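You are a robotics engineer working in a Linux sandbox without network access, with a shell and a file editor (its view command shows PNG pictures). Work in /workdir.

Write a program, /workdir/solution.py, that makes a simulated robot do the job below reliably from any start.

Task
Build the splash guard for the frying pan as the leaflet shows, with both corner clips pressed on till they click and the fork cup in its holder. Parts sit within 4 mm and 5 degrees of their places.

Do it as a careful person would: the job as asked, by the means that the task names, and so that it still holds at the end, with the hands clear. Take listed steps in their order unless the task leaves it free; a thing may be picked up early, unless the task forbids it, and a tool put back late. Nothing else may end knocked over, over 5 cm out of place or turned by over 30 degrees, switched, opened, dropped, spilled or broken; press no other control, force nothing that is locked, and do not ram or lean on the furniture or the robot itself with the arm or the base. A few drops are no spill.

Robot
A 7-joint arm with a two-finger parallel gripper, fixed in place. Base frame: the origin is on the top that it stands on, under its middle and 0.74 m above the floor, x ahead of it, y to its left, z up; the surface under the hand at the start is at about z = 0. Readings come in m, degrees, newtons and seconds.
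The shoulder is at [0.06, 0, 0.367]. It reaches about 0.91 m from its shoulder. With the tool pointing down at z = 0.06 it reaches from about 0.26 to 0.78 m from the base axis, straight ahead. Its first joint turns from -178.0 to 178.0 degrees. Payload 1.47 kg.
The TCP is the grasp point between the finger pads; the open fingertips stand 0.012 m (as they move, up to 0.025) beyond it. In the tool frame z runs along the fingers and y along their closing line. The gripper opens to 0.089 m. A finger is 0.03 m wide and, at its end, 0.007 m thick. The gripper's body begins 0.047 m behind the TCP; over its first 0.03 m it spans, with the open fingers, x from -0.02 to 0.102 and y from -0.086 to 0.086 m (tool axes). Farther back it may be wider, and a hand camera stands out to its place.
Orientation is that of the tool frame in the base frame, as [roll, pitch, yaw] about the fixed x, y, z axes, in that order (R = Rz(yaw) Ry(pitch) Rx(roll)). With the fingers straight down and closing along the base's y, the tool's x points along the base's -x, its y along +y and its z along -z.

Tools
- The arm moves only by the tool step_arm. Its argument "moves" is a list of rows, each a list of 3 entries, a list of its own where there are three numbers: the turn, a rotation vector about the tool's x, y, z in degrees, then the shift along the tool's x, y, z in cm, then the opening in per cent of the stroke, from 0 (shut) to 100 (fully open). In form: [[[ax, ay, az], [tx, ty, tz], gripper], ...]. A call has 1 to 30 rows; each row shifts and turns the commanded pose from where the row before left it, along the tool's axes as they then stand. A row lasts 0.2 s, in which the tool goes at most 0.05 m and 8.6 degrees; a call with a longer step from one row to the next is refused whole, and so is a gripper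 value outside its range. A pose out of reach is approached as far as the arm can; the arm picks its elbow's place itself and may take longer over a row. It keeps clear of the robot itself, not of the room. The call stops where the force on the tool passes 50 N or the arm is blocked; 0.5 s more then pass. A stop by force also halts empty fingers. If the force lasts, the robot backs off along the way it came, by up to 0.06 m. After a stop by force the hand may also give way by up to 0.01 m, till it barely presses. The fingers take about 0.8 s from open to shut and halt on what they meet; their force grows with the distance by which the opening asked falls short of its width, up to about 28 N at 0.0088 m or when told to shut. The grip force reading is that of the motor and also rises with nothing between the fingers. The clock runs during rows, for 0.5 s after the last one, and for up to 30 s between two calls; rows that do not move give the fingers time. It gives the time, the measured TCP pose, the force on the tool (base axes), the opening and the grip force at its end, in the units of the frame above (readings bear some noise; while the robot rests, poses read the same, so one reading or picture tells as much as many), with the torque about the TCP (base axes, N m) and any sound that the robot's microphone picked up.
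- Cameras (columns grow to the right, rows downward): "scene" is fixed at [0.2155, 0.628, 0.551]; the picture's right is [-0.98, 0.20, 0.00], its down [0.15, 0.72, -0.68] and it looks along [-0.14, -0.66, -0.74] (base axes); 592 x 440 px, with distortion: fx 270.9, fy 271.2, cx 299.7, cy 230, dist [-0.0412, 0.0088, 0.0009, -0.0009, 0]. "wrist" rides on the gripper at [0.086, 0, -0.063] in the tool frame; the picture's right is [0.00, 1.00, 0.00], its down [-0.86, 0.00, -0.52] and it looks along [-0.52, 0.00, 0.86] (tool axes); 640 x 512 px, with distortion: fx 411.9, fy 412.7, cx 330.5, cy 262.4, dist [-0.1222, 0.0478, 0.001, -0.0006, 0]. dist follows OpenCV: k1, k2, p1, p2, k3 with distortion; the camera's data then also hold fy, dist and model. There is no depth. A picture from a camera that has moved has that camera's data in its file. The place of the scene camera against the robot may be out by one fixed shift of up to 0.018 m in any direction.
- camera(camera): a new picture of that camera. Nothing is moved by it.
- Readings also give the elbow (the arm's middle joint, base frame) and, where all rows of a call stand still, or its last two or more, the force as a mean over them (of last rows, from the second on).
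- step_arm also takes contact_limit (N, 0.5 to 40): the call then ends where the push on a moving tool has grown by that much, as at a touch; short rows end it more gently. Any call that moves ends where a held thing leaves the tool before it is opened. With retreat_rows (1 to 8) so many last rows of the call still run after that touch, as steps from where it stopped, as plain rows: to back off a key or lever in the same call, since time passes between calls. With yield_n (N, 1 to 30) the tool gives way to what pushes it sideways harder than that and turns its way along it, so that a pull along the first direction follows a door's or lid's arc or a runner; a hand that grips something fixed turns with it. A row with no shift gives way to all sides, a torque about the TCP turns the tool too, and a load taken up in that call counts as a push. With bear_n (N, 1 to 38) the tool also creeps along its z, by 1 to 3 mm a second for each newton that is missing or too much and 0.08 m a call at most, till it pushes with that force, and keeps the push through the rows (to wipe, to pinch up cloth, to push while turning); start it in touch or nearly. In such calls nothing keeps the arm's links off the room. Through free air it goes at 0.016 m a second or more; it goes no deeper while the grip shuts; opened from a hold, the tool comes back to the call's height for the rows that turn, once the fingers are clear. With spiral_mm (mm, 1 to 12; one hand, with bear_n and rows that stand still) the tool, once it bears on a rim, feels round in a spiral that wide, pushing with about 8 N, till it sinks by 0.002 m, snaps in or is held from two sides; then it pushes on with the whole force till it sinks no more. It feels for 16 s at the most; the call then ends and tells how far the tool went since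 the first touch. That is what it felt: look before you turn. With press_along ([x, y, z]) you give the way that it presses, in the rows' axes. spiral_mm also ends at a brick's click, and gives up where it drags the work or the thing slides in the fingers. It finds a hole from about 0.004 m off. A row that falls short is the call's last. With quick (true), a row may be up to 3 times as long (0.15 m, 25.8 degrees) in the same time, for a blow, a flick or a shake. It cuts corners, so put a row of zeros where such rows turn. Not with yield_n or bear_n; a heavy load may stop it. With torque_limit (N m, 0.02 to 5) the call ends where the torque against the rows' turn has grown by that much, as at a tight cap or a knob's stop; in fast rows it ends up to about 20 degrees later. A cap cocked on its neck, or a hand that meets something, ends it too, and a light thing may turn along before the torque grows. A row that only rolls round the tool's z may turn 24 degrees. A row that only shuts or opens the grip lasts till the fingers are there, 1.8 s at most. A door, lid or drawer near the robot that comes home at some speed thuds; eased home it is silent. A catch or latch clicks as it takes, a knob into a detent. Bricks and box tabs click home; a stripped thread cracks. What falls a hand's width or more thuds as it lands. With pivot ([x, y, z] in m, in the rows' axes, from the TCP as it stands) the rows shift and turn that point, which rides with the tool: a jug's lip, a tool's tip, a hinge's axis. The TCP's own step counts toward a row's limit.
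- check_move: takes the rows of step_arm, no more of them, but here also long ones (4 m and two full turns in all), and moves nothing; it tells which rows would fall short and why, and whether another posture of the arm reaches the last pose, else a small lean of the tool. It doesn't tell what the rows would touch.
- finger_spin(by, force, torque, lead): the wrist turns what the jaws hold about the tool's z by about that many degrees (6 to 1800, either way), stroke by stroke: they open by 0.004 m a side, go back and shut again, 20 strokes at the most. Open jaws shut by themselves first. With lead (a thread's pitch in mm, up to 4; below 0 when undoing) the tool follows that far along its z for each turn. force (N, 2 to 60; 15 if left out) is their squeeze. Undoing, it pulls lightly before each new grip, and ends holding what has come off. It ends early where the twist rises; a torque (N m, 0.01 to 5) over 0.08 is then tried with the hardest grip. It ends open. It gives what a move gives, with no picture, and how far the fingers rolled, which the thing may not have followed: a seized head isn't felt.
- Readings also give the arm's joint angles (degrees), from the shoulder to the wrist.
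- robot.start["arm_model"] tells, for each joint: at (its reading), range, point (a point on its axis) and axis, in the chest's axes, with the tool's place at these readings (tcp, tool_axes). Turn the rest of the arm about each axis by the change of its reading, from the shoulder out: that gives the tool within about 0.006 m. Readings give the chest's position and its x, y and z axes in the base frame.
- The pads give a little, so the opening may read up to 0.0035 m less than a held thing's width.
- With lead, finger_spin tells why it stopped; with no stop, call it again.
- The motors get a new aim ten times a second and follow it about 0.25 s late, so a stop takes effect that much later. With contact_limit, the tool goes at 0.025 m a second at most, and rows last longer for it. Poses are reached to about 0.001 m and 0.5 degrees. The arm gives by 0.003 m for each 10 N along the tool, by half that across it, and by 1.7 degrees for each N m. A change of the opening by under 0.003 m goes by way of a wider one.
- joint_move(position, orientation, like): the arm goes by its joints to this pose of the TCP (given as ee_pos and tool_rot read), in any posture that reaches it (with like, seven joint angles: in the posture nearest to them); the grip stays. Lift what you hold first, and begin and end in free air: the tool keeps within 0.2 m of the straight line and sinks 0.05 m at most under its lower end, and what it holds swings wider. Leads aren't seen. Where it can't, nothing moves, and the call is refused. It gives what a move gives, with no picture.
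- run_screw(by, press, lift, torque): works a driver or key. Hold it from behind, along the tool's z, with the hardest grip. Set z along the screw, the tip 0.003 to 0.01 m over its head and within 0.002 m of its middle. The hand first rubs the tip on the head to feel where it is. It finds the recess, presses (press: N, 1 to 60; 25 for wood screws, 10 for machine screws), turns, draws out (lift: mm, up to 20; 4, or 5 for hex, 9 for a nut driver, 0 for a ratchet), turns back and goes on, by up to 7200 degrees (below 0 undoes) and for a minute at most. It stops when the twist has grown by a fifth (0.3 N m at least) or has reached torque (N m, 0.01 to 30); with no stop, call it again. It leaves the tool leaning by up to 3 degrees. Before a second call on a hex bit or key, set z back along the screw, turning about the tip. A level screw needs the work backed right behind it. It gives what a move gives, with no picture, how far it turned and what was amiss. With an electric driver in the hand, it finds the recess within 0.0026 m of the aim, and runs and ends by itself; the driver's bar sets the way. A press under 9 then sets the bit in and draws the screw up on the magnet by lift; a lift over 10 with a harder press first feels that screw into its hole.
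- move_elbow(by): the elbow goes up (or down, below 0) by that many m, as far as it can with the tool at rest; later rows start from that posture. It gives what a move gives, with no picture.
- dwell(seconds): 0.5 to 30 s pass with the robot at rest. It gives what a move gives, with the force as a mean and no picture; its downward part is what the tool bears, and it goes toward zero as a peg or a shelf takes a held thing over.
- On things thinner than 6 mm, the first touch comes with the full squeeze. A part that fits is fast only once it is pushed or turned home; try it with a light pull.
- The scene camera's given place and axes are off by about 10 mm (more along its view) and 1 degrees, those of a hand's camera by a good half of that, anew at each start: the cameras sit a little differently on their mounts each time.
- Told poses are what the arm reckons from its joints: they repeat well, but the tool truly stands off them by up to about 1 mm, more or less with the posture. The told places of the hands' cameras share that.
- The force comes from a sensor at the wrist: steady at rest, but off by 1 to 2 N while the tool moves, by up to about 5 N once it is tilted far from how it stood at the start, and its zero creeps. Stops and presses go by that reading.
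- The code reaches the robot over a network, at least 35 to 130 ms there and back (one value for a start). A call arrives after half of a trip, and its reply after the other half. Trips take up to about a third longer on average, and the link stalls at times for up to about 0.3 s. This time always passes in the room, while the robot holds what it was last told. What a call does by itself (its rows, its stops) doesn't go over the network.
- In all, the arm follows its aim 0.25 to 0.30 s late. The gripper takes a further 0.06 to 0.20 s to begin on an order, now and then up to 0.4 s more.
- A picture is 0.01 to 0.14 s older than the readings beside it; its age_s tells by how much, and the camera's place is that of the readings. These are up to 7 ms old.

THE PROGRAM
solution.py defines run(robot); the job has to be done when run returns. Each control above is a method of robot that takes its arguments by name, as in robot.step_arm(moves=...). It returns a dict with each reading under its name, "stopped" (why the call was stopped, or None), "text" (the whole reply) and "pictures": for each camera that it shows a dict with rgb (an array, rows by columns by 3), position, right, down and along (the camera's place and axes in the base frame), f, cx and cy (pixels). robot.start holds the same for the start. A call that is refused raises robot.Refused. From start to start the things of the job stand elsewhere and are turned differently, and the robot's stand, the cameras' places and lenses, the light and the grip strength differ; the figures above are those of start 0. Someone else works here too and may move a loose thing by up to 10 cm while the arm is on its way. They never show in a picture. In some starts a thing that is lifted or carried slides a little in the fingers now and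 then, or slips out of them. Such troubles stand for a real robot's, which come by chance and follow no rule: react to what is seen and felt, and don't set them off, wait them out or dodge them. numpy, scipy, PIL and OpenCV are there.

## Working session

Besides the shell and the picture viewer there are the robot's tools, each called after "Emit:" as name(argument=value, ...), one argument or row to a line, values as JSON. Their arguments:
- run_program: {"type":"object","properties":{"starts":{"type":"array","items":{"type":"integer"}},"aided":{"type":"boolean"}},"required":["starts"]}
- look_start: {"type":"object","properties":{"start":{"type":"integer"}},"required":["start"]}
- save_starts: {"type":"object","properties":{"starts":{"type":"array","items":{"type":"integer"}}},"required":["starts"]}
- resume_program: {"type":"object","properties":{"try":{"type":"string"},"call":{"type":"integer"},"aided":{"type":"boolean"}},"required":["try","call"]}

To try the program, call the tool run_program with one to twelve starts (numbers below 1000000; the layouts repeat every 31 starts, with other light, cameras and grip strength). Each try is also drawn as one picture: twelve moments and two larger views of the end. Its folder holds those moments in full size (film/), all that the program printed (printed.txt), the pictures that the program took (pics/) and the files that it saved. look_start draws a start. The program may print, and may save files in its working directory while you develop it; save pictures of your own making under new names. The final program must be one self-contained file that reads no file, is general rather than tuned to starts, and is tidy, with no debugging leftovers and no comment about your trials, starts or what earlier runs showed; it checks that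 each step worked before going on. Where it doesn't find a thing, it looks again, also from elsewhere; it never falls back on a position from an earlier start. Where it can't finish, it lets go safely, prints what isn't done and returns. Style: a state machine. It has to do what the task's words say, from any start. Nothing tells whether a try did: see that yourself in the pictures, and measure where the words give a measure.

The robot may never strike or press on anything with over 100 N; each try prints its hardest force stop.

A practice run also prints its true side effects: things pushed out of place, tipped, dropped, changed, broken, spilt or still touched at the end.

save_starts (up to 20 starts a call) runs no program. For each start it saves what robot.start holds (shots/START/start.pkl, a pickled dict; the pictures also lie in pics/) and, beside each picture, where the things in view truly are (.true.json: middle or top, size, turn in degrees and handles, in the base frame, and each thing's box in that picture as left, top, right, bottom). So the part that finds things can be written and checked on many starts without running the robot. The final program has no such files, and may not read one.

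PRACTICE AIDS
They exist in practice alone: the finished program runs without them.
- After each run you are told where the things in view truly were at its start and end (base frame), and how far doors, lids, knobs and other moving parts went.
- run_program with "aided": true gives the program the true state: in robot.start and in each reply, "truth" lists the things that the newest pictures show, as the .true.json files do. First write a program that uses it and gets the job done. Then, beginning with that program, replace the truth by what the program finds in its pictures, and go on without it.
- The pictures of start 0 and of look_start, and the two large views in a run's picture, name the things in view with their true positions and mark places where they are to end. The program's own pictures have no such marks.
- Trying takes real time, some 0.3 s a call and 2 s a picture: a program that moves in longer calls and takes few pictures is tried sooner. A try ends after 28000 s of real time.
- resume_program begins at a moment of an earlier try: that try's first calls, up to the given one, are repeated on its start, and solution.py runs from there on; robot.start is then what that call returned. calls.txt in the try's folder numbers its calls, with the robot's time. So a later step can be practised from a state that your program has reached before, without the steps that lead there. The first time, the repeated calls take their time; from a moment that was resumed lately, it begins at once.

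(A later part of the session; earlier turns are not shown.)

```bash
cd /workdir && cat src/a_geometry.py src/b_shapes.py
```

```text
"""Builds the splash guard: wide panel, two wings, two corner clips, fork cup.

Things are found by fitting edge models of them to wrist-camera pictures, grasps are
chosen with a model of the arm and of what stands round it, and a state machine runs the
leaflet's steps, checking each one before the next.  Units: m, degrees, newtons.
"""
import itertools
from collections import Counter, namedtuple
from functools import partial

import cv2
import numpy as np
from scipy.spatial import ConvexHull
from scipy.spatial.transform import Rotation

UP = np.array([0.0, 0.0, 1.0])


# ------------------------------------------------------------------------------ geometry

def turn(x=0.0, y=0.0, z=0.0):
    """The rotation matrix of a rotation vector in degrees."""
    return cv2.Rodrigues(np.radians([float(x), float(y), float(z)]))[0]


def turn_of(matrix):
    """The rotation vector of a rotation matrix, in degrees."""
    return Rotation.from_matrix(matrix).as_rotvec(degrees=True)


def wrap(angle, period=360.0):
    return (angle + period / 2) % period - period / 2


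def length(vector):
    return np.linalg.norm(vector, axis=-1)


def bearing(vector):
    return np.degrees(np.arctan2(vector[1], vector[0]))


def angle_between(a, b):
    return np.degrees(np.arccos(np.clip(a @ b / length(a) / length(b), -1, 1)))


class Pose:
    """A place p and axes R; a * b is b given in a's frame, a(points) carries points out of it."""

    def __init__(self, p=(0, 0, 0), R=None):
        self.p = np.array(p, float)
        self.R = np.eye(3) if R is None else R

    def __mul__(self, other):
        return Pose(self.p + self.R @ other.p, self.R @ other.R)

    def __call__(self, points):
        return np.asarray(points) @ self.R.T + self.p

    def local(self, points):
        return (np.asarray(points) - self.p) @ self.R

    def inverse(self):
        return Pose(-self.p @ self.R, self.R.T)

    def shifted(self, by):
        return Pose(self.p + by, self.R)

    def at_height(self, z):
        return Pose([self.p[0], self.p[1], z], self.R)

    @property
    def yaw(self):
        return bearing(self.R[:, 0])

    @property
    def tilt(self):
        return angle_between(self.R[:, 2], UP)


def level(x, y, z, yaw):
    return Pose([x, y, z], turn(z=yaw))


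def pointing_down(heading, pitch=0.0):
    """Tool axes with the fingers down and the camera facing along heading; a positive
    pitch lifts the camera and turns it towards the ground."""
    return turn(z=heading) @ np.diag([-1.0, 1.0, -1.0]) @ turn(y=pitch)


# -------------------------------------------------------------------------------- shapes

def box(x, y, z):
    return np.array(list(itertools.product(x, y, z)), float)


def prism(profile, half_width):
    """The corners of an (x, z) profile drawn out along y."""
    return np.array([[x, y, z] for x, z in profile for y in (-half_width, half_width)])


def circle(radius, z, count=48):
    """Points on a level circle, and its direction at each."""
    a = np.linspace(0, 2 * np.pi, count, endpoint=False)
    return (np.c_[radius * np.cos(a), radius * np.sin(a), np.full(count, z)],
            np.c_[-np.sin(a), np.cos(a), np.zeros(count)])


def drum(radius, low, high):
    return np.vstack([circle(radius, z, 24)[0] for z in (low, high)])


class Shape:
    """A thing made of convex pieces: points along its edges, and what it hides."""

    def __init__(self, pieces, spacing, smooth=(), rims=()):
        self.corners = np.vstack([*pieces, *smooth])
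        self.hulls = [np.unique(ConvexHull(piece).equations.round(7), axis=0)
                      for piece in [*pieces, *smooth]]
        edges = [edge for piece in pieces for edge in self._edges(piece, spacing)] + list(rims)
        self.points, self.directions = (np.vstack(part) for part in zip(*edges))

    @staticmethod
    def _edges(piece, spacing):
        hull = ConvexHull(piece)
        for i, k in itertools.product(range(len(hull.simplices)), range(3)):
            j = hull.neighbors[i, k]
            a, b = piece[np.delete(hull.simplices[i], k)]
            count = int(length(b - a) / spacing)
            if j > i and count > 1 and hull.equations[i, :3] @ hull.equations[j, :3] < 0.999:
                along = (np.arange(count)[:, None] + 0.5) / count
                yield a + along * (b - a), np.tile((b - a) / length(b - a), (count, 1))

    def edges(self, eye):
        return self.points, self.directions

    @property
    def balls(self):
        """Its edge points as balls (x, y, z, radius), for finding what it would touch."""
        return np.c_[self.points, np.zeros(len(self.points))][::2]

    def distance(self, points):
        """About how far each point is outside the shape."""
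        gaps = []
        for hull in self.hulls:
            beyond, upright = points @ hull[:, :3].T + hull[:, 3], np.abs(hull[:, 2]) < 0.01
            both = np.c_[beyond[:, upright].max(1, initial=-1), beyond[:, ~upright].max(1)]
            gaps.append(length(np.maximum(both, 0)) + np.minimum(both.max(1), 0))
        return np.min(gaps, 0)

    def hides(self, points, eye):
        hidden = np.zeros(len(points), bool)
        for hull in self.hulls:
            inside = -(points @ hull[:, :3].T + hull[:, 3] + 3e-4)
            towards = (eye - points) @ hull[:, :3].T + 1e-12
            crossing = inside / towards
            enters = np.where(towards < 0, crossing, 0).max(1)
            hidden |= np.where(towards > 0, crossing, 1).min(1) > np.maximum(enters, 0)
        return hidden


class CupShape(Shape):
    """An open tube, whose side outline depends on where it is seen from."""

    def __init__(self):
        half = CUP_HEIGHT / 2
        rims = [circle(CUP_RADIUS, half), circle(CUP_RADIUS - 0.003, half),
                circle(CUP_RADIUS - ROUNDING, ROUNDING - half)]
        super().__init__([], 0, [drum(CUP_RADIUS, -half, half)], rims)

    def edges(self, eye):
        aside = np.degrees(np.arccos(CUP_RADIUS / max(length(eye[:2]), CUP_RADIUS)))
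        side = np.c_[np.full(24, CUP_RADIUS), np.zeros(24), np.linspace(-0.038, 0.038, 24)]
        sides = [side @ turn(z=bearing(eye) + sign * aside).T for sign in (-1, 1)]
        return np.vstack([self.points, *sides]), np.vstack([self.directions, np.tile(UP, (48, 1))])


# The foot's frame: origin on the table under the middle of the wide panel's slot, x along
# the arms towards the open end, y towards the cup holder.  Loose parts have theirs in the
# middle; a wing's x points to its cut corner.
PANEL_HEIGHT, WIDE_LENGTH, WING_LENGTH = 0.150, 0.290, 0.188
CLIP_WIDTH, CLIP_HEIGHT = 0.030, 0.024
CUP_RADIUS, CUP_HEIGHT = 0.024, 0.085
ROUNDING = 0.0006       # how far inside a sharp edge a rounded one shows
ARM_Y, JAW_TOP, RING_TOP = 0.135, 0.0655, 0.032
RING = np.array([0.1354, 0.1791, 0.0])
RACK_PITCH, BOARD_TOP = 0.055, 0.008


def foot_shape():
    jaw = [(0.0019, 0.016), (0.006, 0.016), (0.006, JAW_TOP), (0.005, JAW_TOP), (0.0019, 0.06)]
    stop = prism([(0, 0.016), (0.0054, 0.016), (0.0054, 0.0454), (0.004, 0.0454), (0, 0.0358)],
                 0.006)
    pieces = [box((-0.0134, 0.0134), (-0.1526, 0.1526), (0, 0.0157))]
    for side in (-1, 1):
        y = side * ARM_Y
        pieces += [box((0.0134, 0.1982), (y - 0.0133, y + 0.0133), (0, 0.015)),
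                   stop + [0.1914, y, 0], (stop[:, [1, 0, 2]] + [0, 0.1464, 0]) * [1, side, 1]]
        for face in (-1, 1):
            pieces.append(prism(jaw, 0.0139) * [face, 1, 1] + [0, side * 0.085, 0])
            pieces += [prism(jaw, 0.0118)[:, [1, 0, 2]] * [1, face, 1] + [x, y, 0]
                       for x in (0.0401, 0.1552)]
    rims = [(points + RING, along) for points, along in
            (circle(0.0292, RING_TOP), circle(0.0262, RING_TOP))]
    return Shape(pieces, 0.004, [drum(0.0292, 0, RING_TOP) + RING], rims)


def panel_shape(span, cut=(0.0, 0.0)):
    x, z = span / 2, PANEL_HEIGHT / 2
    profile = {(-x, z), (x - cut[0], z), (x, z - cut[1]), (x, -z), (-x, -z)}
    return Shape([prism(sorted(profile), 0.0015)], 0.004)


def clip_shape():
    w, h = CLIP_WIDTH / 2, CLIP_HEIGHT / 2
    leg = np.vstack([box((0.002, w), (0.002, w), (-0.007, 0.002)),
                     box((0.005, w), (0.005, w), (-h,))])
    legs = [leg * [x, y, 1] for x in (-1, 1) for y in (-1, 1)]
    cap = box(*[(ROUNDING - w, w - ROUNDING)] * 2, (0.002 + ROUNDING, h - ROUNDING))
    return Shape([cap, *legs], 0.002)


def board_shape(x, y, *extras):
    return Shape([box((-x / 2, x / 2), (-y / 2, y / 2), (0, BOARD_TOP))], 0.005, extras)


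FOOT, CLIP, CUP = foot_shape(), clip_shape(), CupShape()
WIDE, WING = panel_shape(WIDE_LENGTH), panel_shape(WING_LENGTH, (0.060, 0.040))
PANELS = WIDE, WING
RACK = board_shape(0.310, 0.170, box((-0.07, 0.07), (-0.061, 0.061), (BOARD_TOP, 0.038)))
MAT = board_shape(0.200, 0.130)
LEAFLET = Shape([prism([(0, 0), (-0.192, 0.265), (-0.192, 0)], 0.21)], 0.008)

Thing = namedtuple("Thing", "shape pose")
```

```bash
cd /workdir && cat src/c_vision.py
```

```text
# -------------------------------------------------------------------------------- vision

CAMERA = Pose([0.0861, 0, -0.0635], Rotation.from_matrix(
    np.array([[0, 1, 0], [-0.8563, 0, -0.5165], [-0.5165, 0, 0.8563]]).T).as_matrix())
AREA = np.array([[-0.12, -0.42], [0.66, 0.93]])     # the part of the counter that is searched
CELL = 0.003


def tip_reach(width):
    """How far the fingertips stand beyond the TCP at this opening."""
    return 0.0247 - 0.0127 * (max(width - 0.012, 0) / 0.0767) ** 2.3


class View:
    """One wrist picture, with the camera's told pose and the correction of its mount."""

    def __init__(self, picture, told, mount, width):
        self.told, self.eye = told, told * mount
        self.focal = np.array([picture["f"], picture["fy"]])
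        self.centre = np.array([picture["cx"], picture["cy"]])
        self.dist = np.array(picture["dist"], float)
        self.colour = np.log(cv2.GaussianBlur(picture["rgb"].astype(np.float32), (0, 0), 0.7) + 15)
        self.grey = self.colour.mean(2)
        self.red = self.colour[..., 0] - self.colour[..., 1]
        self.slopes = np.dstack([cv2.Sobel(layer, -1, *order) / 8
                                 for layer in (self.grey, 0.5 * self.red)
                                 for order in ((1, 0), (0, 1))])
        self.faint = max(0.012, 2.5 * float(np.median(np.abs(self.slopes[..., :2]))))
        self.open = self._clear_of_fingers(width)
        self.maps = {}

    @property
    def tool(self):
        return self.told * CAMERA.inverse()

    def _clear_of_fingers(self, width):
        mask = np.zeros(self.grey.shape, np.uint8)
        mask[4:-4, 4:-4] = 1
        y, tip = width / 2, tip_reach(width)
        for side in (-1, 1):
            for piece in (box((-0.016, 0.018), (y - 0.001, y + 0.013), (-0.03, tip + 0.001)),
                          box((-0.016, 0.020), (y - 0.005, y + 0.030), (-0.045, tip - 0.037))):
                pixels = self.project(self.tool(piece * [1, side, 1]))
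                cv2.fillConvexPoly(mask, cv2.convexHull(pixels.astype(np.int32)), 0)
        return mask

    def project(self, points):
        q = self.eye.local(points)
        xy = q[..., :2] / np.maximum(q[..., 2:], 1e-3)
        x, y = xy[..., 0], xy[..., 1]
        r2 = np.minimum(x * x + y * y, 3.0)
        k1, k2, p1, p2, k3 = self.dist
        gain = 1 + r2 * (k1 + r2 * (k2 + r2 * k3))
        bent = np.stack([x * gain + 2 * p1 * x * y + p2 * (r2 + 2 * x * x),
                         y * gain + p1 * (r2 + 2 * y * y) + 2 * p2 * x * y], -1)
        return np.clip(bent * self.focal + self.centre, -2000, 2000)

    def shows(self, point):
        return self.sample(self.open, self.project(point[None]))[0, 0] > 0

    def point_at(self, pixel, z):
        """Where the ray through a pixel meets the plane at height z."""
        xy = cv2.undistortPoints(((pixel - self.centre) / self.focal)[None], np.eye(3), self.dist)
        ray = self.eye.R @ [*xy.ravel(), 1]
        return self.eye.p + ray * (z - self.eye.p[2]) / min(ray[2], -1e-3)

    @staticmethod
    def sample(layer, pixels):
        pixels = pixels.astype(np.float32).reshape(-1, pixels.shape[-2], 2)
        return cv2.remap(layer, pixels, None, cv2.INTER_LINEAR)

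    def from_above(self, layer, z, cell):
        """A layer of the picture laid on the plane at height z, and where that is seen."""
        x, y = (np.arange(low + CELL / 2, high, CELL) for low, high in AREA.T)
        pixels = self.project(np.stack(np.meshgrid(x, y, [z], indexing="ij"), -1)[:, :, 0])
        scale = round(CELL / cell)
        pixels = cv2.resize(pixels.astype(np.float32), None, fx=scale, fy=scale)
        return self.sample(layer, pixels), self.sample(self.open, pixels)

    def edge_map(self, z):
        """Edges on the plane at height z as complex numbers of twice their direction."""
        if z not in self.maps:
            grey, seen = self.from_above(self.grey, z, CELL / 3)
            slope = (cv2.Sobel(grey, -1, 0, 1) + 1j * cv2.Sobel(grey, -1, 1, 0)) / 8
            field = -slope ** 2 / (np.abs(slope) ** 2 + (2 * self.faint) ** 2) * seen
            layers = cv2.GaussianBlur(np.dstack([field.real, field.imag, seen]), (0, 0), 2.5)
            self.maps[z] = layers[1::3, 1::3].astype(np.float32)
        return self.maps[z]

    def outline(self, shape, pose, others=()):
        """The shape's edge points that this picture shows: in its frame, as pixels, normals."""
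        eye = pose.local(self.eye.p)
        points, directions = shape.edges(eye)
        pixels = self.project(pose(points))
        along = self.project(pose(points + 1e-3 * directions)) - pixels
        scale = self.focal[0] * 1e-3 / length(points - eye)
        keep = (self.sample(self.open, pixels)[0] > 0) & (length(along) > 0.3 * scale)
        keep[keep] = ~shape.hides(points[keep], eye)
        for other, place in others:
            keep[keep] = ~other.hides(place.local(pose(points[keep])), place.local(self.eye.p))
        normals = along[keep, ::-1] * [-1, 1] / length(along[keep])[:, None]
        return points[keep], pixels[keep], normals

    def nearest_edges(self, pixels, normals, radius):
        """For each pixel: how far along its normal a like-turned edge lies, and if any does."""
        steps = np.arange(-radius - 0.5, radius + 0.6, 0.5)
        n, t = normals[:, None], normals[:, None, ::-1] * [-1, 1]
        slopes = sum(self.sample(self.slopes, pixels[:, None] + steps[:, None] * n + k * t)
                     for k in (-1.5, 0, 1.5)).reshape(len(pixels), len(steps), 2, 2) / 3
        across, along = (np.abs((slopes * d[:, :, None]).sum(-1)).max(-1) for d in (n, t))
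        before, here, after = across[:, :-2], across[:, 1:-1], across[:, 2:]
        peak = (here >= before) & (here > after) & (here > self.faint + 1.5 * along[:, 1:-1])
        merit = peak * np.sqrt(np.minimum(here, 0.2)) * np.exp(-1.4 * (steps[1:-1] / radius) ** 2)
        best = np.arange(len(pixels)), merit.argmax(1)
        bend = np.minimum(before[best] - 2 * here[best] + after[best], -1e-9)
        shift = np.clip(0.25 * (before[best] - after[best]) / bend, -0.5, 0.5)
        return steps[1:-1][best[1]] + shift, peak[best]

    def matches(self, shape, pose, radius, others=()):
        """Edge points of the shape with the pixel and normal of the edge found for each."""
        points, pixels, normals = self.outline(shape, pose, others)
        if len(points) < 8:
            return points[:0], pixels[:0], normals[:0], 0
        offset, found = self.nearest_edges(pixels, normals, radius)
        pixels = pixels + offset[:, None] * normals
        return points[found], pixels[found], normals[found], len(points)


def support(shape, pose, views, others=(), radius=1.5):
    """The share of the shape's visible edges that the pictures bear out."""
    found, shown = np.sum([(len(match[0]), match[3]) for match in
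                           (view.matches(shape, pose, radius, others) for view in views)], axis=0)
    return found / max(shown, 25)


def robust_step(misses, count, scale, offset, spread):
    """One Gauss-Newton step on pixel misses, with the prior offset ~ N(0, spread)."""
    miss = misses(np.zeros(count))
    slope = np.stack([misses(0.01 * unit * spread) - miss for unit in np.eye(count)], 1) / 0.01
    step = np.zeros(count)
    for _ in range(5):
        weight = 0.15 / (1 + ((miss + slope @ step) / scale) ** 2)
        step = -np.linalg.solve(slope.T @ (slope * weight[:, None]) + np.eye(count),
                                slope.T @ (weight * miss) + offset / spread)
    return step * spread


def nudged(pose, change):
    return Pose(pose.p + change[:3], turn(*change[3:]) @ pose.R)


FLAT = np.array([0.02, 0.02, 1e-6, 1e-3, 1e-3, 10])     # how far a fit may move: m, degrees
FREE = np.array([0.02, 0.02, 0.005, 8, 8, 10])
STANDING = np.array([0.01, 0.003, 0.001, 2, 0.3, 1])


def fit(shape, guess, views, spread, others=(), radii=(8, 5, 3, 2), axes=np.eye(3)):
    """The pose near guess at which the shape lies on the pictures' edges.  spread tells how
    far it may shift along and turn about each of the axes."""
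    both = np.kron(np.eye(2), axes)
    offset = np.zeros(6)
    for radius in radii:
        found = [view.matches(shape, nudged(guess, both @ offset), radius, others)[:3]
                 for view in views]

        def misses(step):
            pose = nudged(guess, both @ (offset + step))
            return np.concatenate([((view.project(pose(points)) - pixels) * normals).sum(1)
                                   for view, (points, pixels, normals) in zip(views, found)])

        offset = offset + robust_step(misses, 6, radius / 3, offset, np.asarray(spread))
    return nudged(guess, both @ offset)


def best_fit(shape, guesses, views, spread, others=(), allowed=None, **options):
    """The best-supported of the fits that begin at the guesses, with its support."""
    poses = [fit(shape, guess, views, spread, others, **options) for guess in guesses]
    return max(((pose, support(shape, pose, views, others)) for pose in filter(allowed, poses)),
               key=lambda pair: pair[1], default=(None, 0.0))


def calibrate(foot, views):
    """The camera's mount and the foot's pose that agree with pictures from several sides."""
    spread = np.array([0.02, 0.02, 1e-4, 1e-3, 1e-3, 5] + [0.005] * 3 + [0.6] * 3)
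    offset = np.zeros(12)

    def apply(change):
        mount = nudged(Pose(), change[6:])
        for view in views:
            view.eye = view.told * mount
        return nudged(foot, change[:6]), mount

    for radius in (16, 14, 12, 10, 8, 6, 4, 3, 2, 2):
        pose = apply(offset)[0]
        found = [view.matches(FOOT, pose, radius)[:3] for view in views]

        def misses(step):
            pose = apply(offset + step)[0]
            return np.concatenate([((view.project(pose(points)) - pixels) * normals).sum(1)
                                   for view, (points, pixels, normals) in zip(views, found)])

        offset += robust_step(misses, 12, radius / 3, offset, spread)
    for view in views:
        view.maps.clear()
    return apply(offset)


def level_edges(shape, heights, where=lambda points: True):
    """The shape's level edges at these heights, as a template for sweep."""
    flat = (np.abs(shape.directions[:, 2]) < 0.1) & where(shape.points)
    chosen = [flat & (np.abs(shape.points[:, 2] - z) < 0.001) for z in heights]
    return [(z, shape.points[pick], shape.directions[pick]) for z, pick in zip(heights, chosen)]


def sweep(template, views, yaws, count, within=None):
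    """The likeliest (x, y, yaw) of a template of level edges anywhere on the counter."""
    middle = np.vstack([points for _, points, _ in template]).mean(0) * [1, 1, 0]
    half = int(max(length((points - middle)[:, :2]).max() for _, points, _ in template) / CELL) + 2
    maps = [sum(view.edge_map(z) for view in views) for z, _, _ in template]
    maps = [layers[..., :2] / (layers[..., 2:] + 0.5) for layers in maps]
    best, best_yaw = (np.zeros(maps[0].shape[:2], np.float32) for _ in range(2))
    for yaw in yaws:
        R, score = turn(z=yaw), 0
        for (_, points, directions), field in zip(template, maps):
            i, j = (np.round((points - middle) @ R.T / CELL).astype(int) + half).T[:2]
            twice = 2 * np.radians(bearing((directions @ R.T).T))
            for part, values in enumerate((np.cos(twice), np.sin(twice))):
                kernel = np.zeros((2 * half + 1,) * 2, np.float32)
                np.add.at(kernel, (i, j), values)
                score = score + cv2.filter2D(field[..., part], -1, kernel,
                                             borderType=cv2.BORDER_CONSTANT)
        best_yaw[score > best] = yaw
        best = np.maximum(best, score)
    peaks = np.argwhere((best == cv2.dilate(best, np.ones((5, 5)))) & (best > 0))
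    places = []
    for i, j in peaks[np.argsort(-best[tuple(peaks.T)])]:
        place = level(*(AREA[0] + CELL * np.array([i + 0.5, j + 0.5])), 0, best_yaw[i, j])
        if within is None or within(place.p):
            places.append(place * Pose(-middle))
        if len(places) == count:
            break
    return places
```

```bash
cd /workdir && cat src/d_find.py
```

```text
# ------------------------------------------------------------------------ finding things
# Each finder takes pictures and the things known so far, and gives a new Thing or None.

SURE = 0.62             # the support at which a fit is believed
LYING = turn(y=90)


def believed(shape, pose, share, least=SURE):
    return Thing(shape, pose) if share >= least else None


def plausible(shape, views, known, pose):
    """Whether the thing would stand clear of the known things, and not be hidden by them."""
    shown, bare = (sum(len(view.outline(shape, pose, others)[0]) for view in views)
                   for others in (known, ()))
    return shown > 0.35 * bare and all(
        min(other.distance(place.local(pose(shape.points))).min(),
            shape.distance(pose.local(place(other.points))).min()) > -0.006
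        for other, place in known)


def find_foot(views, known):
    guesses = sweep(level_edges(FOOT, (0.0155, RING_TOP, JAW_TOP)), views, range(0, 360, 3), 4)
    return believed(FOOT, *best_fit(FOOT, guesses, views, [0.02, 0.02, 0.005, 0.6, 0.6, 10], known))


def find_board(shape, views, known):
    guesses = sweep(level_edges(shape, (BOARD_TOP,)), views, range(0, 180, 3), 6)
    return believed(shape, *best_fit(shape, guesses, views, FLAT, known,
                                     partial(plausible, shape, views, known)), 0.55)


def find_leaflet(views, known):
    guesses = sweep(level_edges(LEAFLET, (0.0,), lambda points: points[:, 0] > -0.001), views,
                    range(-45, 46, 2), 8, lambda p: p[0] < 0.25 and p[1] > 0.25)
    return believed(LEAFLET, *best_fit(LEAFLET, guesses, views, FLAT, known), 0.4)


def ground(point, known):
    """The height of what a thing at this point rests on: a board or the counter."""
    return max([BOARD_TOP for shape, pose in known if shape in (RACK, MAT)
                and shape.distance(pose.local([[*point[:2], 0.004]]))[0] < 0], default=0.0)


def resting(shape, R, point, known):
    """The shape turned by R, resting at point."""
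    return Pose(point, R).at_height(ground(point, known) - (shape.corners @ R[2]).min())


def settled(thing, views, known):
    """The thing fitted flat on its support, unless the pictures show that it leans."""
    shape, pose = thing
    axes = np.vstack([pose.R.T, -pose.R.T])
    top = axes[axes[:, 2].argmax()]
    R = turn(*np.degrees(np.cross(top, UP))) @ pose.R
    flat = fit(shape, resting(shape, R, pose.p, known), views, FLAT, known, (5, 3, 2))
    better = support(shape, pose, views, known) - support(shape, flat, views, known)
    return thing if better > 0.15 else Thing(shape, flat)


def likeliest(shape, guesses, views, known, count):
    """The count guesses whose edges lie nearest to edges of the pictures."""
    return sorted(guesses, key=lambda pose: -support(shape, pose, views, known, 2.5))[:count]


def find_panel(views, known):
    """The clearest panel that stands in a slot of the rack and is not yet known."""
    best = None, 0.0, None
    for rack in (pose for shape, pose in known if shape is RACK):
        views = sorted(views, key=lambda view: length(view.eye.p - rack.p))[:3]
        for y in (-RACK_PITCH, 0, RACK_PITCH):
            slot = rack * Pose([0, y, BOARD_TOP])
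            ends = slot(box((-0.13, 0.13), (0,), (PANEL_HEIGHT / 2,)))
            taken = any(shape in PANELS and abs(slot.local(pose.p)[1]) < 0.02
                        and length(slot.p - pose.p) < 0.15 for shape, pose in known)
            if taken or not all(any(view.shows(end) for view in views) for end in ends):
                continue
            for shape, yaws in ((WIDE, (0,)), (WING, (0, 180))):
                guesses = [slot * Pose([x, 0, 0], turn(x=lean)) * level(0, 0, PANEL_HEIGHT / 2, yaw)
                           for x in np.arange(-0.03, 0.031, 0.006) for lean in (-2, 0, 2)
                           for yaw in yaws]
                guesses = likeliest(shape, guesses, views, known, 3)
                fitted = best_fit(shape, guesses, views, STANDING, known, axes=rack.R)
                best = max(best, (*fitted, shape), key=lambda option: option[1])
    return believed(best[2], *best[:2], 0.5)


def red_spots(view, known):
    """Where red patches of about a clip's size lie, other than on the known things."""
    _, _, stats, centres = cv2.connectedComponentsWithStats(np.uint8(view.red > 0.55) & view.open)
    for area, pixel in zip(stats[1:, cv2.CC_STAT_AREA], centres[1:]):
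        point = view.point_at(pixel, 0.016)
        point = view.point_at(pixel, 0.016 + ground(point, known))
        size = area / (CLIP_WIDTH * view.focal[0] / view.eye.local(point)[2]) ** 2
        if (0.4 < size < 2.6 and ((AREA[0] < point[:2]) & (point[:2] < AREA[1])).all()
                and not any(shape.hides(pose.local([point]), pose.local(view.eye.p))[0]
                            for shape, pose in known if shape in (CLIP, LEAFLET))):
            yield point


def find_clip(views, known):
    for view in reversed(views):
        for point in red_spots(view, known):
            showing = [other for other in views if any(
                length(spot - point) < 0.015 for spot in red_spots(other, known))]
            options = []
            for R, period, bonus in ((np.eye(3), 90, 0.05), (LYING, 360, 0), (turn(y=180), 90, 0)):
                guesses = [resting(CLIP, turn(z=yaw) @ R, point, known)
                           for yaw in range(0, period, 15)]
                guesses = [fit(CLIP, guess, [view], FLAT, known, (6, 3)) for guess in guesses]
                pose, share = best_fit(CLIP, likeliest(CLIP, guesses, showing, known, 2),
                                       showing, FREE, known, radii=(4, 3, 2))
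                options.append((share + bonus, pose))
            share, pose = max(options, key=lambda option: option[0])
            if share >= 0.58 and support(CLIP, pose, views, known) >= 0.45:
                return settled(Thing(CLIP, pose), showing, known)
    return None


def find_cup(views, known):
    def vacant(point):
        return all(shape.distance(pose.local([[*point[:2], 0.02]]))[0] > 0.015
                   for shape, pose in known if shape not in (RACK, MAT))

    rims = sweep([(0.089, *circle(CUP_RADIUS - 0.0015, 0))], views, [0], 4, vacant)
    guesses = [resting(CUP, np.eye(3), rim.p, known) for rim in rims]
    allowed = partial(plausible, CUP, views, known)
    pose, share = best_fit(CUP, guesses, views, FREE, known, allowed)
    if share < 0.7:
        outline = level_edges(Shape([box((-0.0425, 0.0425), (-0.02, 0.02), (0, 0.03))], 0.004),
                              (0.03,))
        guesses = [resting(CUP, place.R @ LYING, place.p, known)
                   for place in sweep(outline, views, range(0, 180, 8), 6, vacant)]
        pose, share = max((pose, share), best_fit(CUP, guesses, views, FREE, known, allowed),
                          key=lambda option: option[1])
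    return settled(Thing(CUP, pose), views, known) if share >= 0.55 else None


FINDERS = {FOOT: find_foot, RACK: partial(find_board, RACK), MAT: partial(find_board, MAT),
           LEAFLET: find_leaflet, WIDE: find_panel, WING: find_panel, CUP: find_cup,
           CLIP: find_clip}


def gone(thing, view, others):
    """Whether the picture shows that the thing is no longer where it was."""
    shape, pose = thing
    shown = len(view.outline(shape, pose, others)[0])
    if shown < max(0.7 * len(view.outline(shape, pose)[0]), 50) or not view.shows(pose.p):
        return False
    return max(support(shape, pose, [view], others, 2.5),
               best_fit(shape, [pose], [view], FLAT / 4, others)[1]) < 0.4


def face_on(panel, view, others):
    """The panel fitted to a picture of its face, which tells where it stands along its slot."""
    shape, pose = panel
    guesses = [pose * Pose([x, y, 0])
               for x in np.arange(-0.012, 0.013, 0.004) for y in (0, -0.003, 0.003)]
    guesses = likeliest(shape, guesses, [view], others, 4)
    spread = STANDING * [1, 1, 0.3, 1, 1, 1]
    return believed(shape, *best_fit(shape, guesses, [view], spread, others, axes=pose.R), 0.55)


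def from_over(thing, view, others):
    """The loose part fitted to a close picture from over it; None if it is not there."""
    shape, pose = thing
    if shape in PANELS:
        guesses = [pose * Pose([0, y, 0]) for y in (0, -0.002, 0.002)]
        spread, radii = [1e-5, 0.002, 1e-5, 0.3, 1e-3, 0.5], (8, 5, 3, 2)
        return believed(shape, *best_fit(shape, guesses, [view], spread, others, radii=radii,
                                         axes=pose.R), 0.5)
    guesses = [pose.shifted([x, y, 0]) for x, y in
               ((0, 0), (0.004, 0), (-0.004, 0), (0, 0.004), (0, -0.004))]
    spread = FLAT + [0, 0, 0.002, 1, 1, 0] * np.array(5 < pose.tilt % 90 < 85) + [0, 0, 0.001, 0, 0, 0]
    return believed(shape, *best_fit(shape, guesses, [view], spread, others, radii=(12, 6, 3, 2)), 0.5)


def mouth_first(pose, views):
    """A lying cup's pose, turned so that its z points out of its darker, open end."""
    def shade(end):
        disc = end(np.vstack([circle(radius, CUP_HEIGHT / 2, 8)[0] for radius in (0.005, 0.01)]))
        shades = [np.median(view.sample(view.grey, view.project(disc))) - np.median(view.grey)
                  for view in views if view.shows(disc[0])
                  and angle_between(view.eye.p - disc[0], end.R[:, 2]) < 78]
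        return np.mean(shades) if shades else -0.5

    return min(pose, pose * Pose(R=turn(x=180)), key=shade)


def in_hand(held, view):
    """The held part as the picture shows it to lie in the fingers, in the tool frame."""
    shape, tool = held.shape, view.tool
    guesses = [(tool * held.pose).shifted(-UP * drop) for drop in (0, 0.003, 0.006, 0.009)]
    (slid, share), (turned, turned_share) = (
        best_fit(shape, guesses, [view], [0.004, 0.001, 0.006, 0.3, pitch, 0.3],
                 radii=(16, 8, 4, 2), axes=tool.R) for pitch in (0.3, 8))
    if turned_share > share + 0.12:
        slid, share = turned, turned_share
    return Thing(shape, tool.inverse() * slid) if share > 0.5 else held


def near_place(shape, place, views, others):
    """The part where it stands at or on its place, seated or not; None if it is not there."""
    if shape in PANELS:
        half = shape.corners[:, 0].max()
        offsets = [Pose([x, 0, half * np.radians(abs(tilt))], turn(y=tilt))
                   for tilt in (-9, -6, -3, 3, 6, 9) for x in (-0.008, 0, 0.008)]
        spread = STANDING * [1, 1, 3, 1, 6, 1]
    else:
        offsets = [Pose([0, 0, z]) for z in (0.008, 0.014, 0.022)]
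        spread = FREE * [0.2, 0.2, 1, 0.3, 0.3, 0.3]
    home = best_fit(shape, [place * Pose([0, y, 0]) for y in (0, -0.002, 0.002)], views,
                    [0.002, 0.002, 0.001, 0.5, 0.3, 0.5], others, axes=place.R)
    guesses = likeliest(shape, [place * offset for offset in offsets], views, others, 3)
    astray = best_fit(shape, guesses, views, spread, others, axes=place.R)
    return believed(shape, *astray, max(home[1] + 0.15, 0.68)) or believed(shape, *home, 0.55)
```

```bash
cd /workdir && cat src/e_arm.py
```

```text
# ------------------------------------------------------------------------------- the arm

STROKE = 0.089
SHOULDER = np.array([0.06, 0.0, 0.367])
DAMPING = 1e-4 * np.eye(6)
BEHIND = -0.22          # no link goes farther back than this
FIXTURES = [Thing(Shape([piece], 0.05), Pose()) for piece in (
    box((-2, 2), (-2, 2), (-0.1, 0)),                   # the counter
    box((-0.15, 0.138), (-0.14, 0.215), (0, 0.1)),      # the robot's stand
    drum(0.04, 0, 1.2) + [-0.11, 0.165, 0])]            # the post on it
COLUMN = Thing(Shape([drum(0.08, 0, 0.43) + SHOULDER * [1, 1, 0]], 0.05), Pose())


class Setback(Exception):
    """A step did not go as it should."""


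class Mishap(Setback):
    """A part has slipped or been moved: the way in which it was tried is not at fault."""


def finger_balls(width):
    """The fingers as balls (x, y, z, radius) in the tool frame."""
    y, tip = width / 2, tip_reach(width)
    return np.array([[x, side * (y + out), tip - back, radius] for side in (-1, 1)
                     for out, back, radius, across in (
                         (0.0035, 0.004, 0.003, (-0.012, -0.004, 0.004, 0.012)),
                         (0.005, 0.018, 0.007, (-0.009, 0.009)),
                         (0.008, 0.034, 0.010, (-0.008, 0.008)))
                     for x in across])


def hand_balls(width):
    """The knuckles, the gripper's body, the camera and the box behind as balls, likewise."""
    y = width / 2
    pairs = [(0, y + 0.012, -0.028, 0.018), (0, y + 0.021, -0.055, 0.021),
             (0, y / 2 + 0.035, -0.08, 0.022), (0, 0.025, -0.125, 0.04),
             (-0.049, 0.012, -0.089, 0.016)]
    singles = [(0, 0, -0.072, 0.026), (0, 0, -0.17, 0.045), (0.086, 0, -0.066, 0.026),
               (0.06, 0, -0.1, 0.02), (-0.042, 0, -0.115, 0.028)]
    return np.array([(x, side * out, z, radius) for x, out, z, radius in pairs for side in (-1, 1)]
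                    + singles)


def placed(pose, balls):
    return np.c_[pose(balls[:, :3]), balls[:, 3]]


def clearance(balls, obstacles):
    """The least distance of the balls from the obstacles."""
    return min((shape.distance(pose.local(balls[:, :3])) - balls[:, 3]).min()
               for shape, pose in obstacles)


class Chain:
    """The arm's joints: where they put the tool and the links, and which reach a pose."""

    def __init__(self, start):
        model = start["arm_model"]
        chest = Pose(start["chest position"], np.array(start["chest axes"]).T)
        self.zero = np.array(model["at"])
        self.low, self.high = np.array(model["range"]).T + [[4], [-4]]
        self.low[3], self.high[3] = 28, self.high[3] + 2
        self.points = chest(model["point"])
        self.axes = np.array(model["axis"]) @ chest.R.T
        self.axes /= length(self.axes)[:, None]
        self.tool = chest * Pose(model["tcp"], np.array(model["tool_axes"]).T)

    def forward(self, joints):
        """The tool's pose, and a point and the direction of each joint's axis."""
        moved, points, axes = Pose(), [], []
        for point, axis, change in zip(self.points, self.axes, joints - self.zero):
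            points.append(moved(point))
            axes.append(moved.R @ axis)
            R = turn(*(axis * change))
            moved = moved * Pose(point - R @ point, R)
        return moved * self.tool, np.array(points), np.array(axes)

    def solve(self, goal, seed):
        """Joints near seed that reach goal, the third one moved least; None if there are none."""
        joints = np.clip(seed, self.low, self.high)
        for _ in range(25):
            tool, points, axes = self.forward(joints)
            miss = np.r_[goal.p - tool.p, 0.3 * cv2.Rodrigues(goal.R @ tool.R.T)[0].ravel()]
            if length(miss) < 3e-4:
                return joints
            J = np.hstack([np.cross(axes, tool.p - points), 0.3 * axes]).T
            ease = np.array([1, 1, 0.2, 1, 1, 1, 1])
            for _ in range(2):      # the second time without the joints that are at a stop
                step = np.degrees(J * ease).T @ np.linalg.solve(J * ease @ J.T + DAMPING, miss)
                ease *= np.where(step > 0, joints < self.high, joints > self.low)
            joints = np.clip(joints + step / max(1.0, np.abs(step).max() / 20), self.low, self.high)
        return None

    def postures(self, goal):
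        """Elbow-up joints that reach goal, the plainest first."""
        wrist = goal([0, 0, -0.247]) - SHOULDER
        if length(wrist) < 0.77:
            azimuth = bearing(wrist)
            roll = wrap(270 + azimuth - bearing(goal.R[:, 1]))
            for swivel in (0, -25, 25, -55, 55):
                joints = self.solve(goal, [azimuth - swivel, 15, swivel, 110, 0, 55, roll])
                if joints is not None:
                    yield joints

    def room(self, joints, width, obstacles, load=None):
        """How far the arm, its hand and a Thing held in it stay from everything."""
        tool, points, axes = self.forward(joints)
        upper = np.c_[np.linspace(points[1], points[3], 4)[1:], np.full(3, 0.065)]
        fore = np.vstack([np.linspace(points[4] - 0.34 * axes[4], points[4], 7),
                          points[6] - 0.08 * axes[6]])
        balls = [np.c_[fore, np.full(8, 0.06)], placed(tool, hand_balls(width)),
                 placed(tool, finger_balls(width) - [0, 0, 0, 0.004])]
        if load:
            balls.append(placed(tool * load.pose, load.shape.balls))
        balls = np.vstack(balls)
        both = np.vstack([upper, balls])
        return min(clearance(both, FIXTURES + obstacles), clearance(balls[7:], [COLUMN]),
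                   (both[:, 0] - both[:, 3]).min() - BEHIND)

    def route(self, start, end, room, depth=0):
        """Joint waypoints from start to end, between which the tool stays up and clear."""
        path = np.linspace(start, end, 2 * int(np.abs(end - start).max() / 12) + 5)
        tools = [self.forward(joints)[0] for joints in path]
        places = np.array([tool.p for tool in tools])
        sinks = min(places[[0, -1], 2]) - places[:, 2].min()
        strays = length(places - np.linspace(places[0], places[-1], len(path))).max()
        blocked = min(map(room, path[1:-1])) < min(0.008, room(start) - 0.001, room(end) - 0.001)
        if sinks < 0.02 and strays < 0.13 and not blocked:
            return [end]
        tool = tools[len(path) // 2]
        out = (tool.p - SHOULDER) * [1, 1, 0]
        out *= np.clip(length(out), 0.33, 0.68) / length(out)
        height = max(places[[0, -1], 2]) + 0.04 * blocked
        middle = self.solve(Pose(SHOULDER + out, tool.R).at_height(height), (start + end) / 2)
        if middle is None or depth == 3:
            raise Setback("there is no free way for the arm")
        return self.route(start, middle, room, depth + 1) + self.route(middle, end, room, depth + 1)


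class Arm:
    """The robot's controls, in terms of poses in the base frame."""

    def __init__(self, robot):
        self.robot, self.chain = robot, Chain(robot.start)
        self.reading = robot.start
        self.aim, self.opening = self.tool, STROKE
        self.mount = Pose()
        self.skew = robot.start["pictures"]["wrist"]["position"] - self.tool(CAMERA.p)

    @property
    def tool(self):
        axes = Rotation.from_euler("xyz", self.reading["tool_rot"], degrees=True).as_matrix()
        return Pose(self.reading["ee_pos"], axes)

    @property
    def joints(self):
        return np.array(self.reading["joint angles"])

    @property
    def width(self):
        return self.reading["gripper_width"]

    def rows(self, goal, speed):
        """The rows of a straight move from the present aim to goal."""
        way, spin = goal.p - self.aim.p, turn_of(self.aim.R.T @ goal.R)
        count = int(max(length(way) / (0.2 * speed), length(spin) / 5)) + 1
        return [[list(spin / count), list(100 * way / count @ self.aim.R @ turn(*spin * i / count)),
                 100 * self.opening / STROKE] for i in range(count)]

    def still(self, count):
        return [[[0, 0, 0], [0, 0, 0], 100 * self.opening / STROKE]] * count

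    def run_rows(self, rows, **options):
        """Runs the rows; tells why they were stopped, if they were."""
        for first in range(0, len(rows), 30):
            self.reading = self.robot.step_arm(moves=rows[first:first + 30], **options)
            if self.reading["stopped"]:
                return self.reading["stopped"]
        return None

    def line(self, goal, speed=0.12, **options):
        """Moves straight to goal; tells why it was stopped, if it was."""
        stopped = self.run_rows(self.rows(goal, speed) + self.still(1), **options)
        if stopped:
            way, spin = goal.p - self.aim.p, turn_of(self.aim.R.T @ goal.R)
            done = np.clip((self.tool.p - self.aim.p) @ way / max(way @ way, 1e-9), 0, 1)
            goal = Pose(self.aim.p + done * way, self.aim.R @ turn(*spin * done))
        self.aim = goal
        return stopped

    def move(self, goal, speed=0.12):
        """Moves straight to goal through free air."""
        if self.line(goal, speed) or length(self.tool.p - goal.p) > 0.005:
            raise Setback(f"a move fell short ({self.reading['stopped']})")

    def set_opening(self, opening):
        self.opening = min(opening, STROKE)
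        self.run_rows(self.still(2))

    def travel(self, joints, obstacles, load=None):
        """Goes by the joints to a posture, round what is in the way."""
        def room(at):
            return self.chain.room(at, self.width, obstacles, load)

        for waypoint in self.chain.route(self.joints, joints, room):
            goal = self.chain.forward(waypoint)[0]
            angles = Rotation.from_matrix(goal.R).as_euler("xyz", degrees=True)
            self.reading = self.robot.joint_move(
                position=list(goal.p), orientation=list(angles), like=list(waypoint))
            stopped = self.reading["stopped"]
            self.aim = self.tool if stopped else goal
            if stopped:
                raise (Mishap if "left the tool" in stopped else Setback)(stopped)

    def view(self):
        """A wrist picture, taken at rest."""
        self.reading = self.robot.dwell(seconds=0.5)
        picture = self.robot.camera(camera="wrist")["pictures"]["wrist"]
        axes = Rotation.from_matrix(np.c_[picture["right"], picture["down"], picture["along"]])
        told = Pose(picture["position"] - self.skew, axes.as_matrix())
        return View(picture, told, self.mount, self.width)

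    def look(self, target, distance, heading, obstacles, load=None):
        """A picture of target from about this distance and heading."""
        for aside, pitch in itertools.product((0, 25, -25, 50, -50, 90, -90, 180),
                                              (10, 0, 25, -15, 45)):
            R = pointing_down(heading + aside, pitch)
            goal = Pose(target - R @ CAMERA([0, 0, distance]), R)
            for joints in self.chain.postures(goal):
                if goal.p[2] > 0.24 and self.chain.room(joints, self.width, obstacles, load) > 0.02:
                    self.travel(joints, obstacles, load)
                    return self.view()
        raise Setback("there is no place to look from")
```

```bash
cd /workdir && cat src/f_plan.py
```

```text
# ------------------------------------------------------------------------------ planning

# How a part is handled: its gripped width, the opening to come with, the height on its axis
# at which it is held and how far inside the fingertips, the hand's pitches, the turns about
# its axis under which it looks the same, and how far over the grip the hand stops to look.
Handling = namedtuple("Handling", "width opening hold inset pitches turns hover")
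ANY_PITCH = sorted(range(-180, 61, 15), key=abs)
HANDLING = {WIDE: Handling(0.003, 0.026, 0.055, 0.0245, (0, 15, 30), (0, 180), 0.13),
            WING: Handling(0.003, 0.026, 0.055, 0.0245, (0, 15, 30), (0,), 0.13),
            CLIP: Handling(0.030, 0.050, 0.0035, 0.0, ANY_PITCH, range(0, 360, 90), 0.085),
            CUP: Handling(0.0475, 0.068, 0.018, 0.008, ANY_PITCH, range(0, 360, 15), 0.085)}
CARRY_HEIGHT = 0.205    # of a carried part's lowest point: over the finished guard
STEEPEST = 62           # the hand's greatest lean
LEAST_ROOM = 0.003

Step = namedtuple("Step", "name shape place")
STEPS = [Step("the wide panel", WIDE, level(0, 0, 0.091, 90)),
         Step("the wing by the holder", WING, level(0.0965, ARM_Y, 0.091, 0)),
         Step("the other wing", WING, level(0.0965, -ARM_Y, 0.091, 0)),
         Step("the clip by the holder", CLIP, level(0, ARM_Y, 0.164, 0)),
         Step("the other clip", CLIP, level(0, -ARM_Y, 0.164, 0)),
         Step("the fork cup", CUP, level(*RING[:2], 0.0525, 0))]

# A stop is a part's pose with the tool's pose and the joints straight over it.  A transfer
# takes a part from one stop to another, with grip as the tool's pose in the part's frame.
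Stop = namedtuple("Stop", "pose top joints cost")
Transfer = namedtuple("Transfer", "thing grip pick place cost")


def alike(shape, pose):
    """The poses in which the part looks the same."""
    if shape is CUP and pose.tilt > 45:
        pose = pose * Pose(R=turn(z=bearing(pose.R[2])))
    return [pose * Pose(R=turn(z=angle)) for angle in HANDLING[shape].turns]


def grips(shape, pitch):
    """The tool's poses in the part's frame for this pitch of the hand."""
    how = HANDLING[shape]
    for heading in (0, 180) if shape is WING else (0,):
        grip = (Pose([0, 0, how.hold], pointing_down(heading, pitch))
                * Pose([0, 0, how.inset - tip_reach(how.width)]))
        if clearance(placed(grip, hand_balls(how.width)[2:]), [Thing(shape, Pose())]) > 0:
            yield grip


class Planner:
    """Chooses how one part is gripped, so that it can be both taken and put down."""

    def __init__(self, arm, obstacles, failed):
        self.chain, self.joints = arm.chain, arm.joints
        self.obstacles, self.failed, self.stops = obstacles, failed, {}

    def stop(self, shape, pose, grip):
        """The hand's way straight down to a part at pose; None if it is not free."""
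        tool, width = pose * grip, HANDLING[shape].opening
        lean = angle_between(tool.R[:, 2], -UP)
        if lean > STEEPEST or abs(tool.R[2, 1]) > 0.3 or clearance(
                placed(tool, hand_balls(width)), FIXTURES + self.obstacles) < LEAST_ROOM:
            return None
        top = tool.shifted(UP * max(CARRY_HEIGHT - pose(shape.corners)[:, 2].min(), 0.05))
        for joints in self.chain.postures(tool):
            room, wrist = 0.02, joints[4]
            for z in np.linspace(tool.p[2], top.p[2], 4):
                joints = self.chain.solve(tool.at_height(z), joints)
                if joints is None or abs(joints[4] - wrist) > 70:
                    break
                room = min(room, self.chain.room(joints, width, self.obstacles))
            else:
                if room >= LEAST_ROOM:
                    strain = abs(joints[2]) / 2 + max(abs(joints[6]) - 155, 0)
                    tried = sum(length(top.p - other.p) < 0.02 and length(turn_of(top.R.T @ other.R)) < 10
                                for other in self.failed)
                    return Stop(pose, top, joints, lean + strain + 1500 * (0.02 - room) + 60 * tried)
        return None

    def stops_at(self, shape, pose, grip):
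        key = tuple(np.r_[pose.p, pose.R.ravel(), grip.p, grip.R.ravel()].round(4))
        if key not in self.stops:
            options = (self.stop(shape, same, grip) for same in alike(shape, pose))
            self.stops[key] = [stop for stop in options if stop]
        return self.stops[key]

    def direct(self, thing, place):
        """The easiest transfer of the thing to place, if there is one."""
        shape, best = thing.shape, None
        for pitch in HANDLING[shape].pitches:
            if best and best.cost < 2 * abs(pitch) - thing.pose.tilt - place.tilt:
                break
            for grip in grips(shape, pitch):
                for pick in self.stops_at(shape, thing.pose, grip):
                    for put in self.stops_at(shape, place, grip):
                        swing = np.abs(np.diff([self.joints, pick.joints, put.joints], axis=0))
                        cost = pick.cost + put.cost + swing.max(1) @ [0.02, 0.08]
                        if not best or cost < best.cost:
                            best = Transfer(thing, grip, pick, put, cost)
        return best

    def free_spots(self):
        """Level places in easy reach with the most room round them."""
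        points = np.array(list(itertools.product(np.arange(0.24, 0.41, 0.02),
                                                 np.arange(-0.3, 0.66, 0.02), [0.03])))
        rooms = np.min([shape.distance(pose.local(points)) for shape, pose in
                        FIXTURES[1:] + self.obstacles if shape is not MAT], 0)
        merit = np.minimum(rooms, 0.16) - 0.4 * np.abs(length((points - SHOULDER)[:, :2]) - 0.53)
        spots = []
        for point in points[np.argsort(-merit)][rooms[np.argsort(-merit)] > 0.07]:
            under = {ground(point + offset, self.obstacles) for offset in circle(0.048, 0, 12)[0]}
            if len(under) == 1 and all(length(point - spot) > 0.07 for spot in spots):
                spots.append(point)
                if len(spots) == 3:
                    break
        return spots

    def detour(self, thing, place):
        """A transfer to a free spot from which the thing can go on to place."""
        shape = thing.shape
        spots = self.free_spots() if shape in (CLIP, CUP) else []

        def parked(R, yaws):
            return [resting(shape, turn(z=yaw) @ R, spot, self.obstacles)
                    for spot in spots for yaw in yaws]

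        def by_way_of(start, poses, leads_on):
            transfers = filter(None, (self.direct(start, pose) for pose in poses))
            return next((transfer for transfer in transfers
                         if leads_on(Thing(shape, transfer.place.pose))), None)

        def standing(start):
            return by_way_of(start, parked(np.eye(3), (0, 30, 60) if shape is CLIP else (0,)),
                             lambda there: self.direct(there, place))

        return standing(thing) or by_way_of(
            thing, parked(LYING, range(0, 360, 45)),
            lambda there: self.direct(there, place) or standing(there))
```

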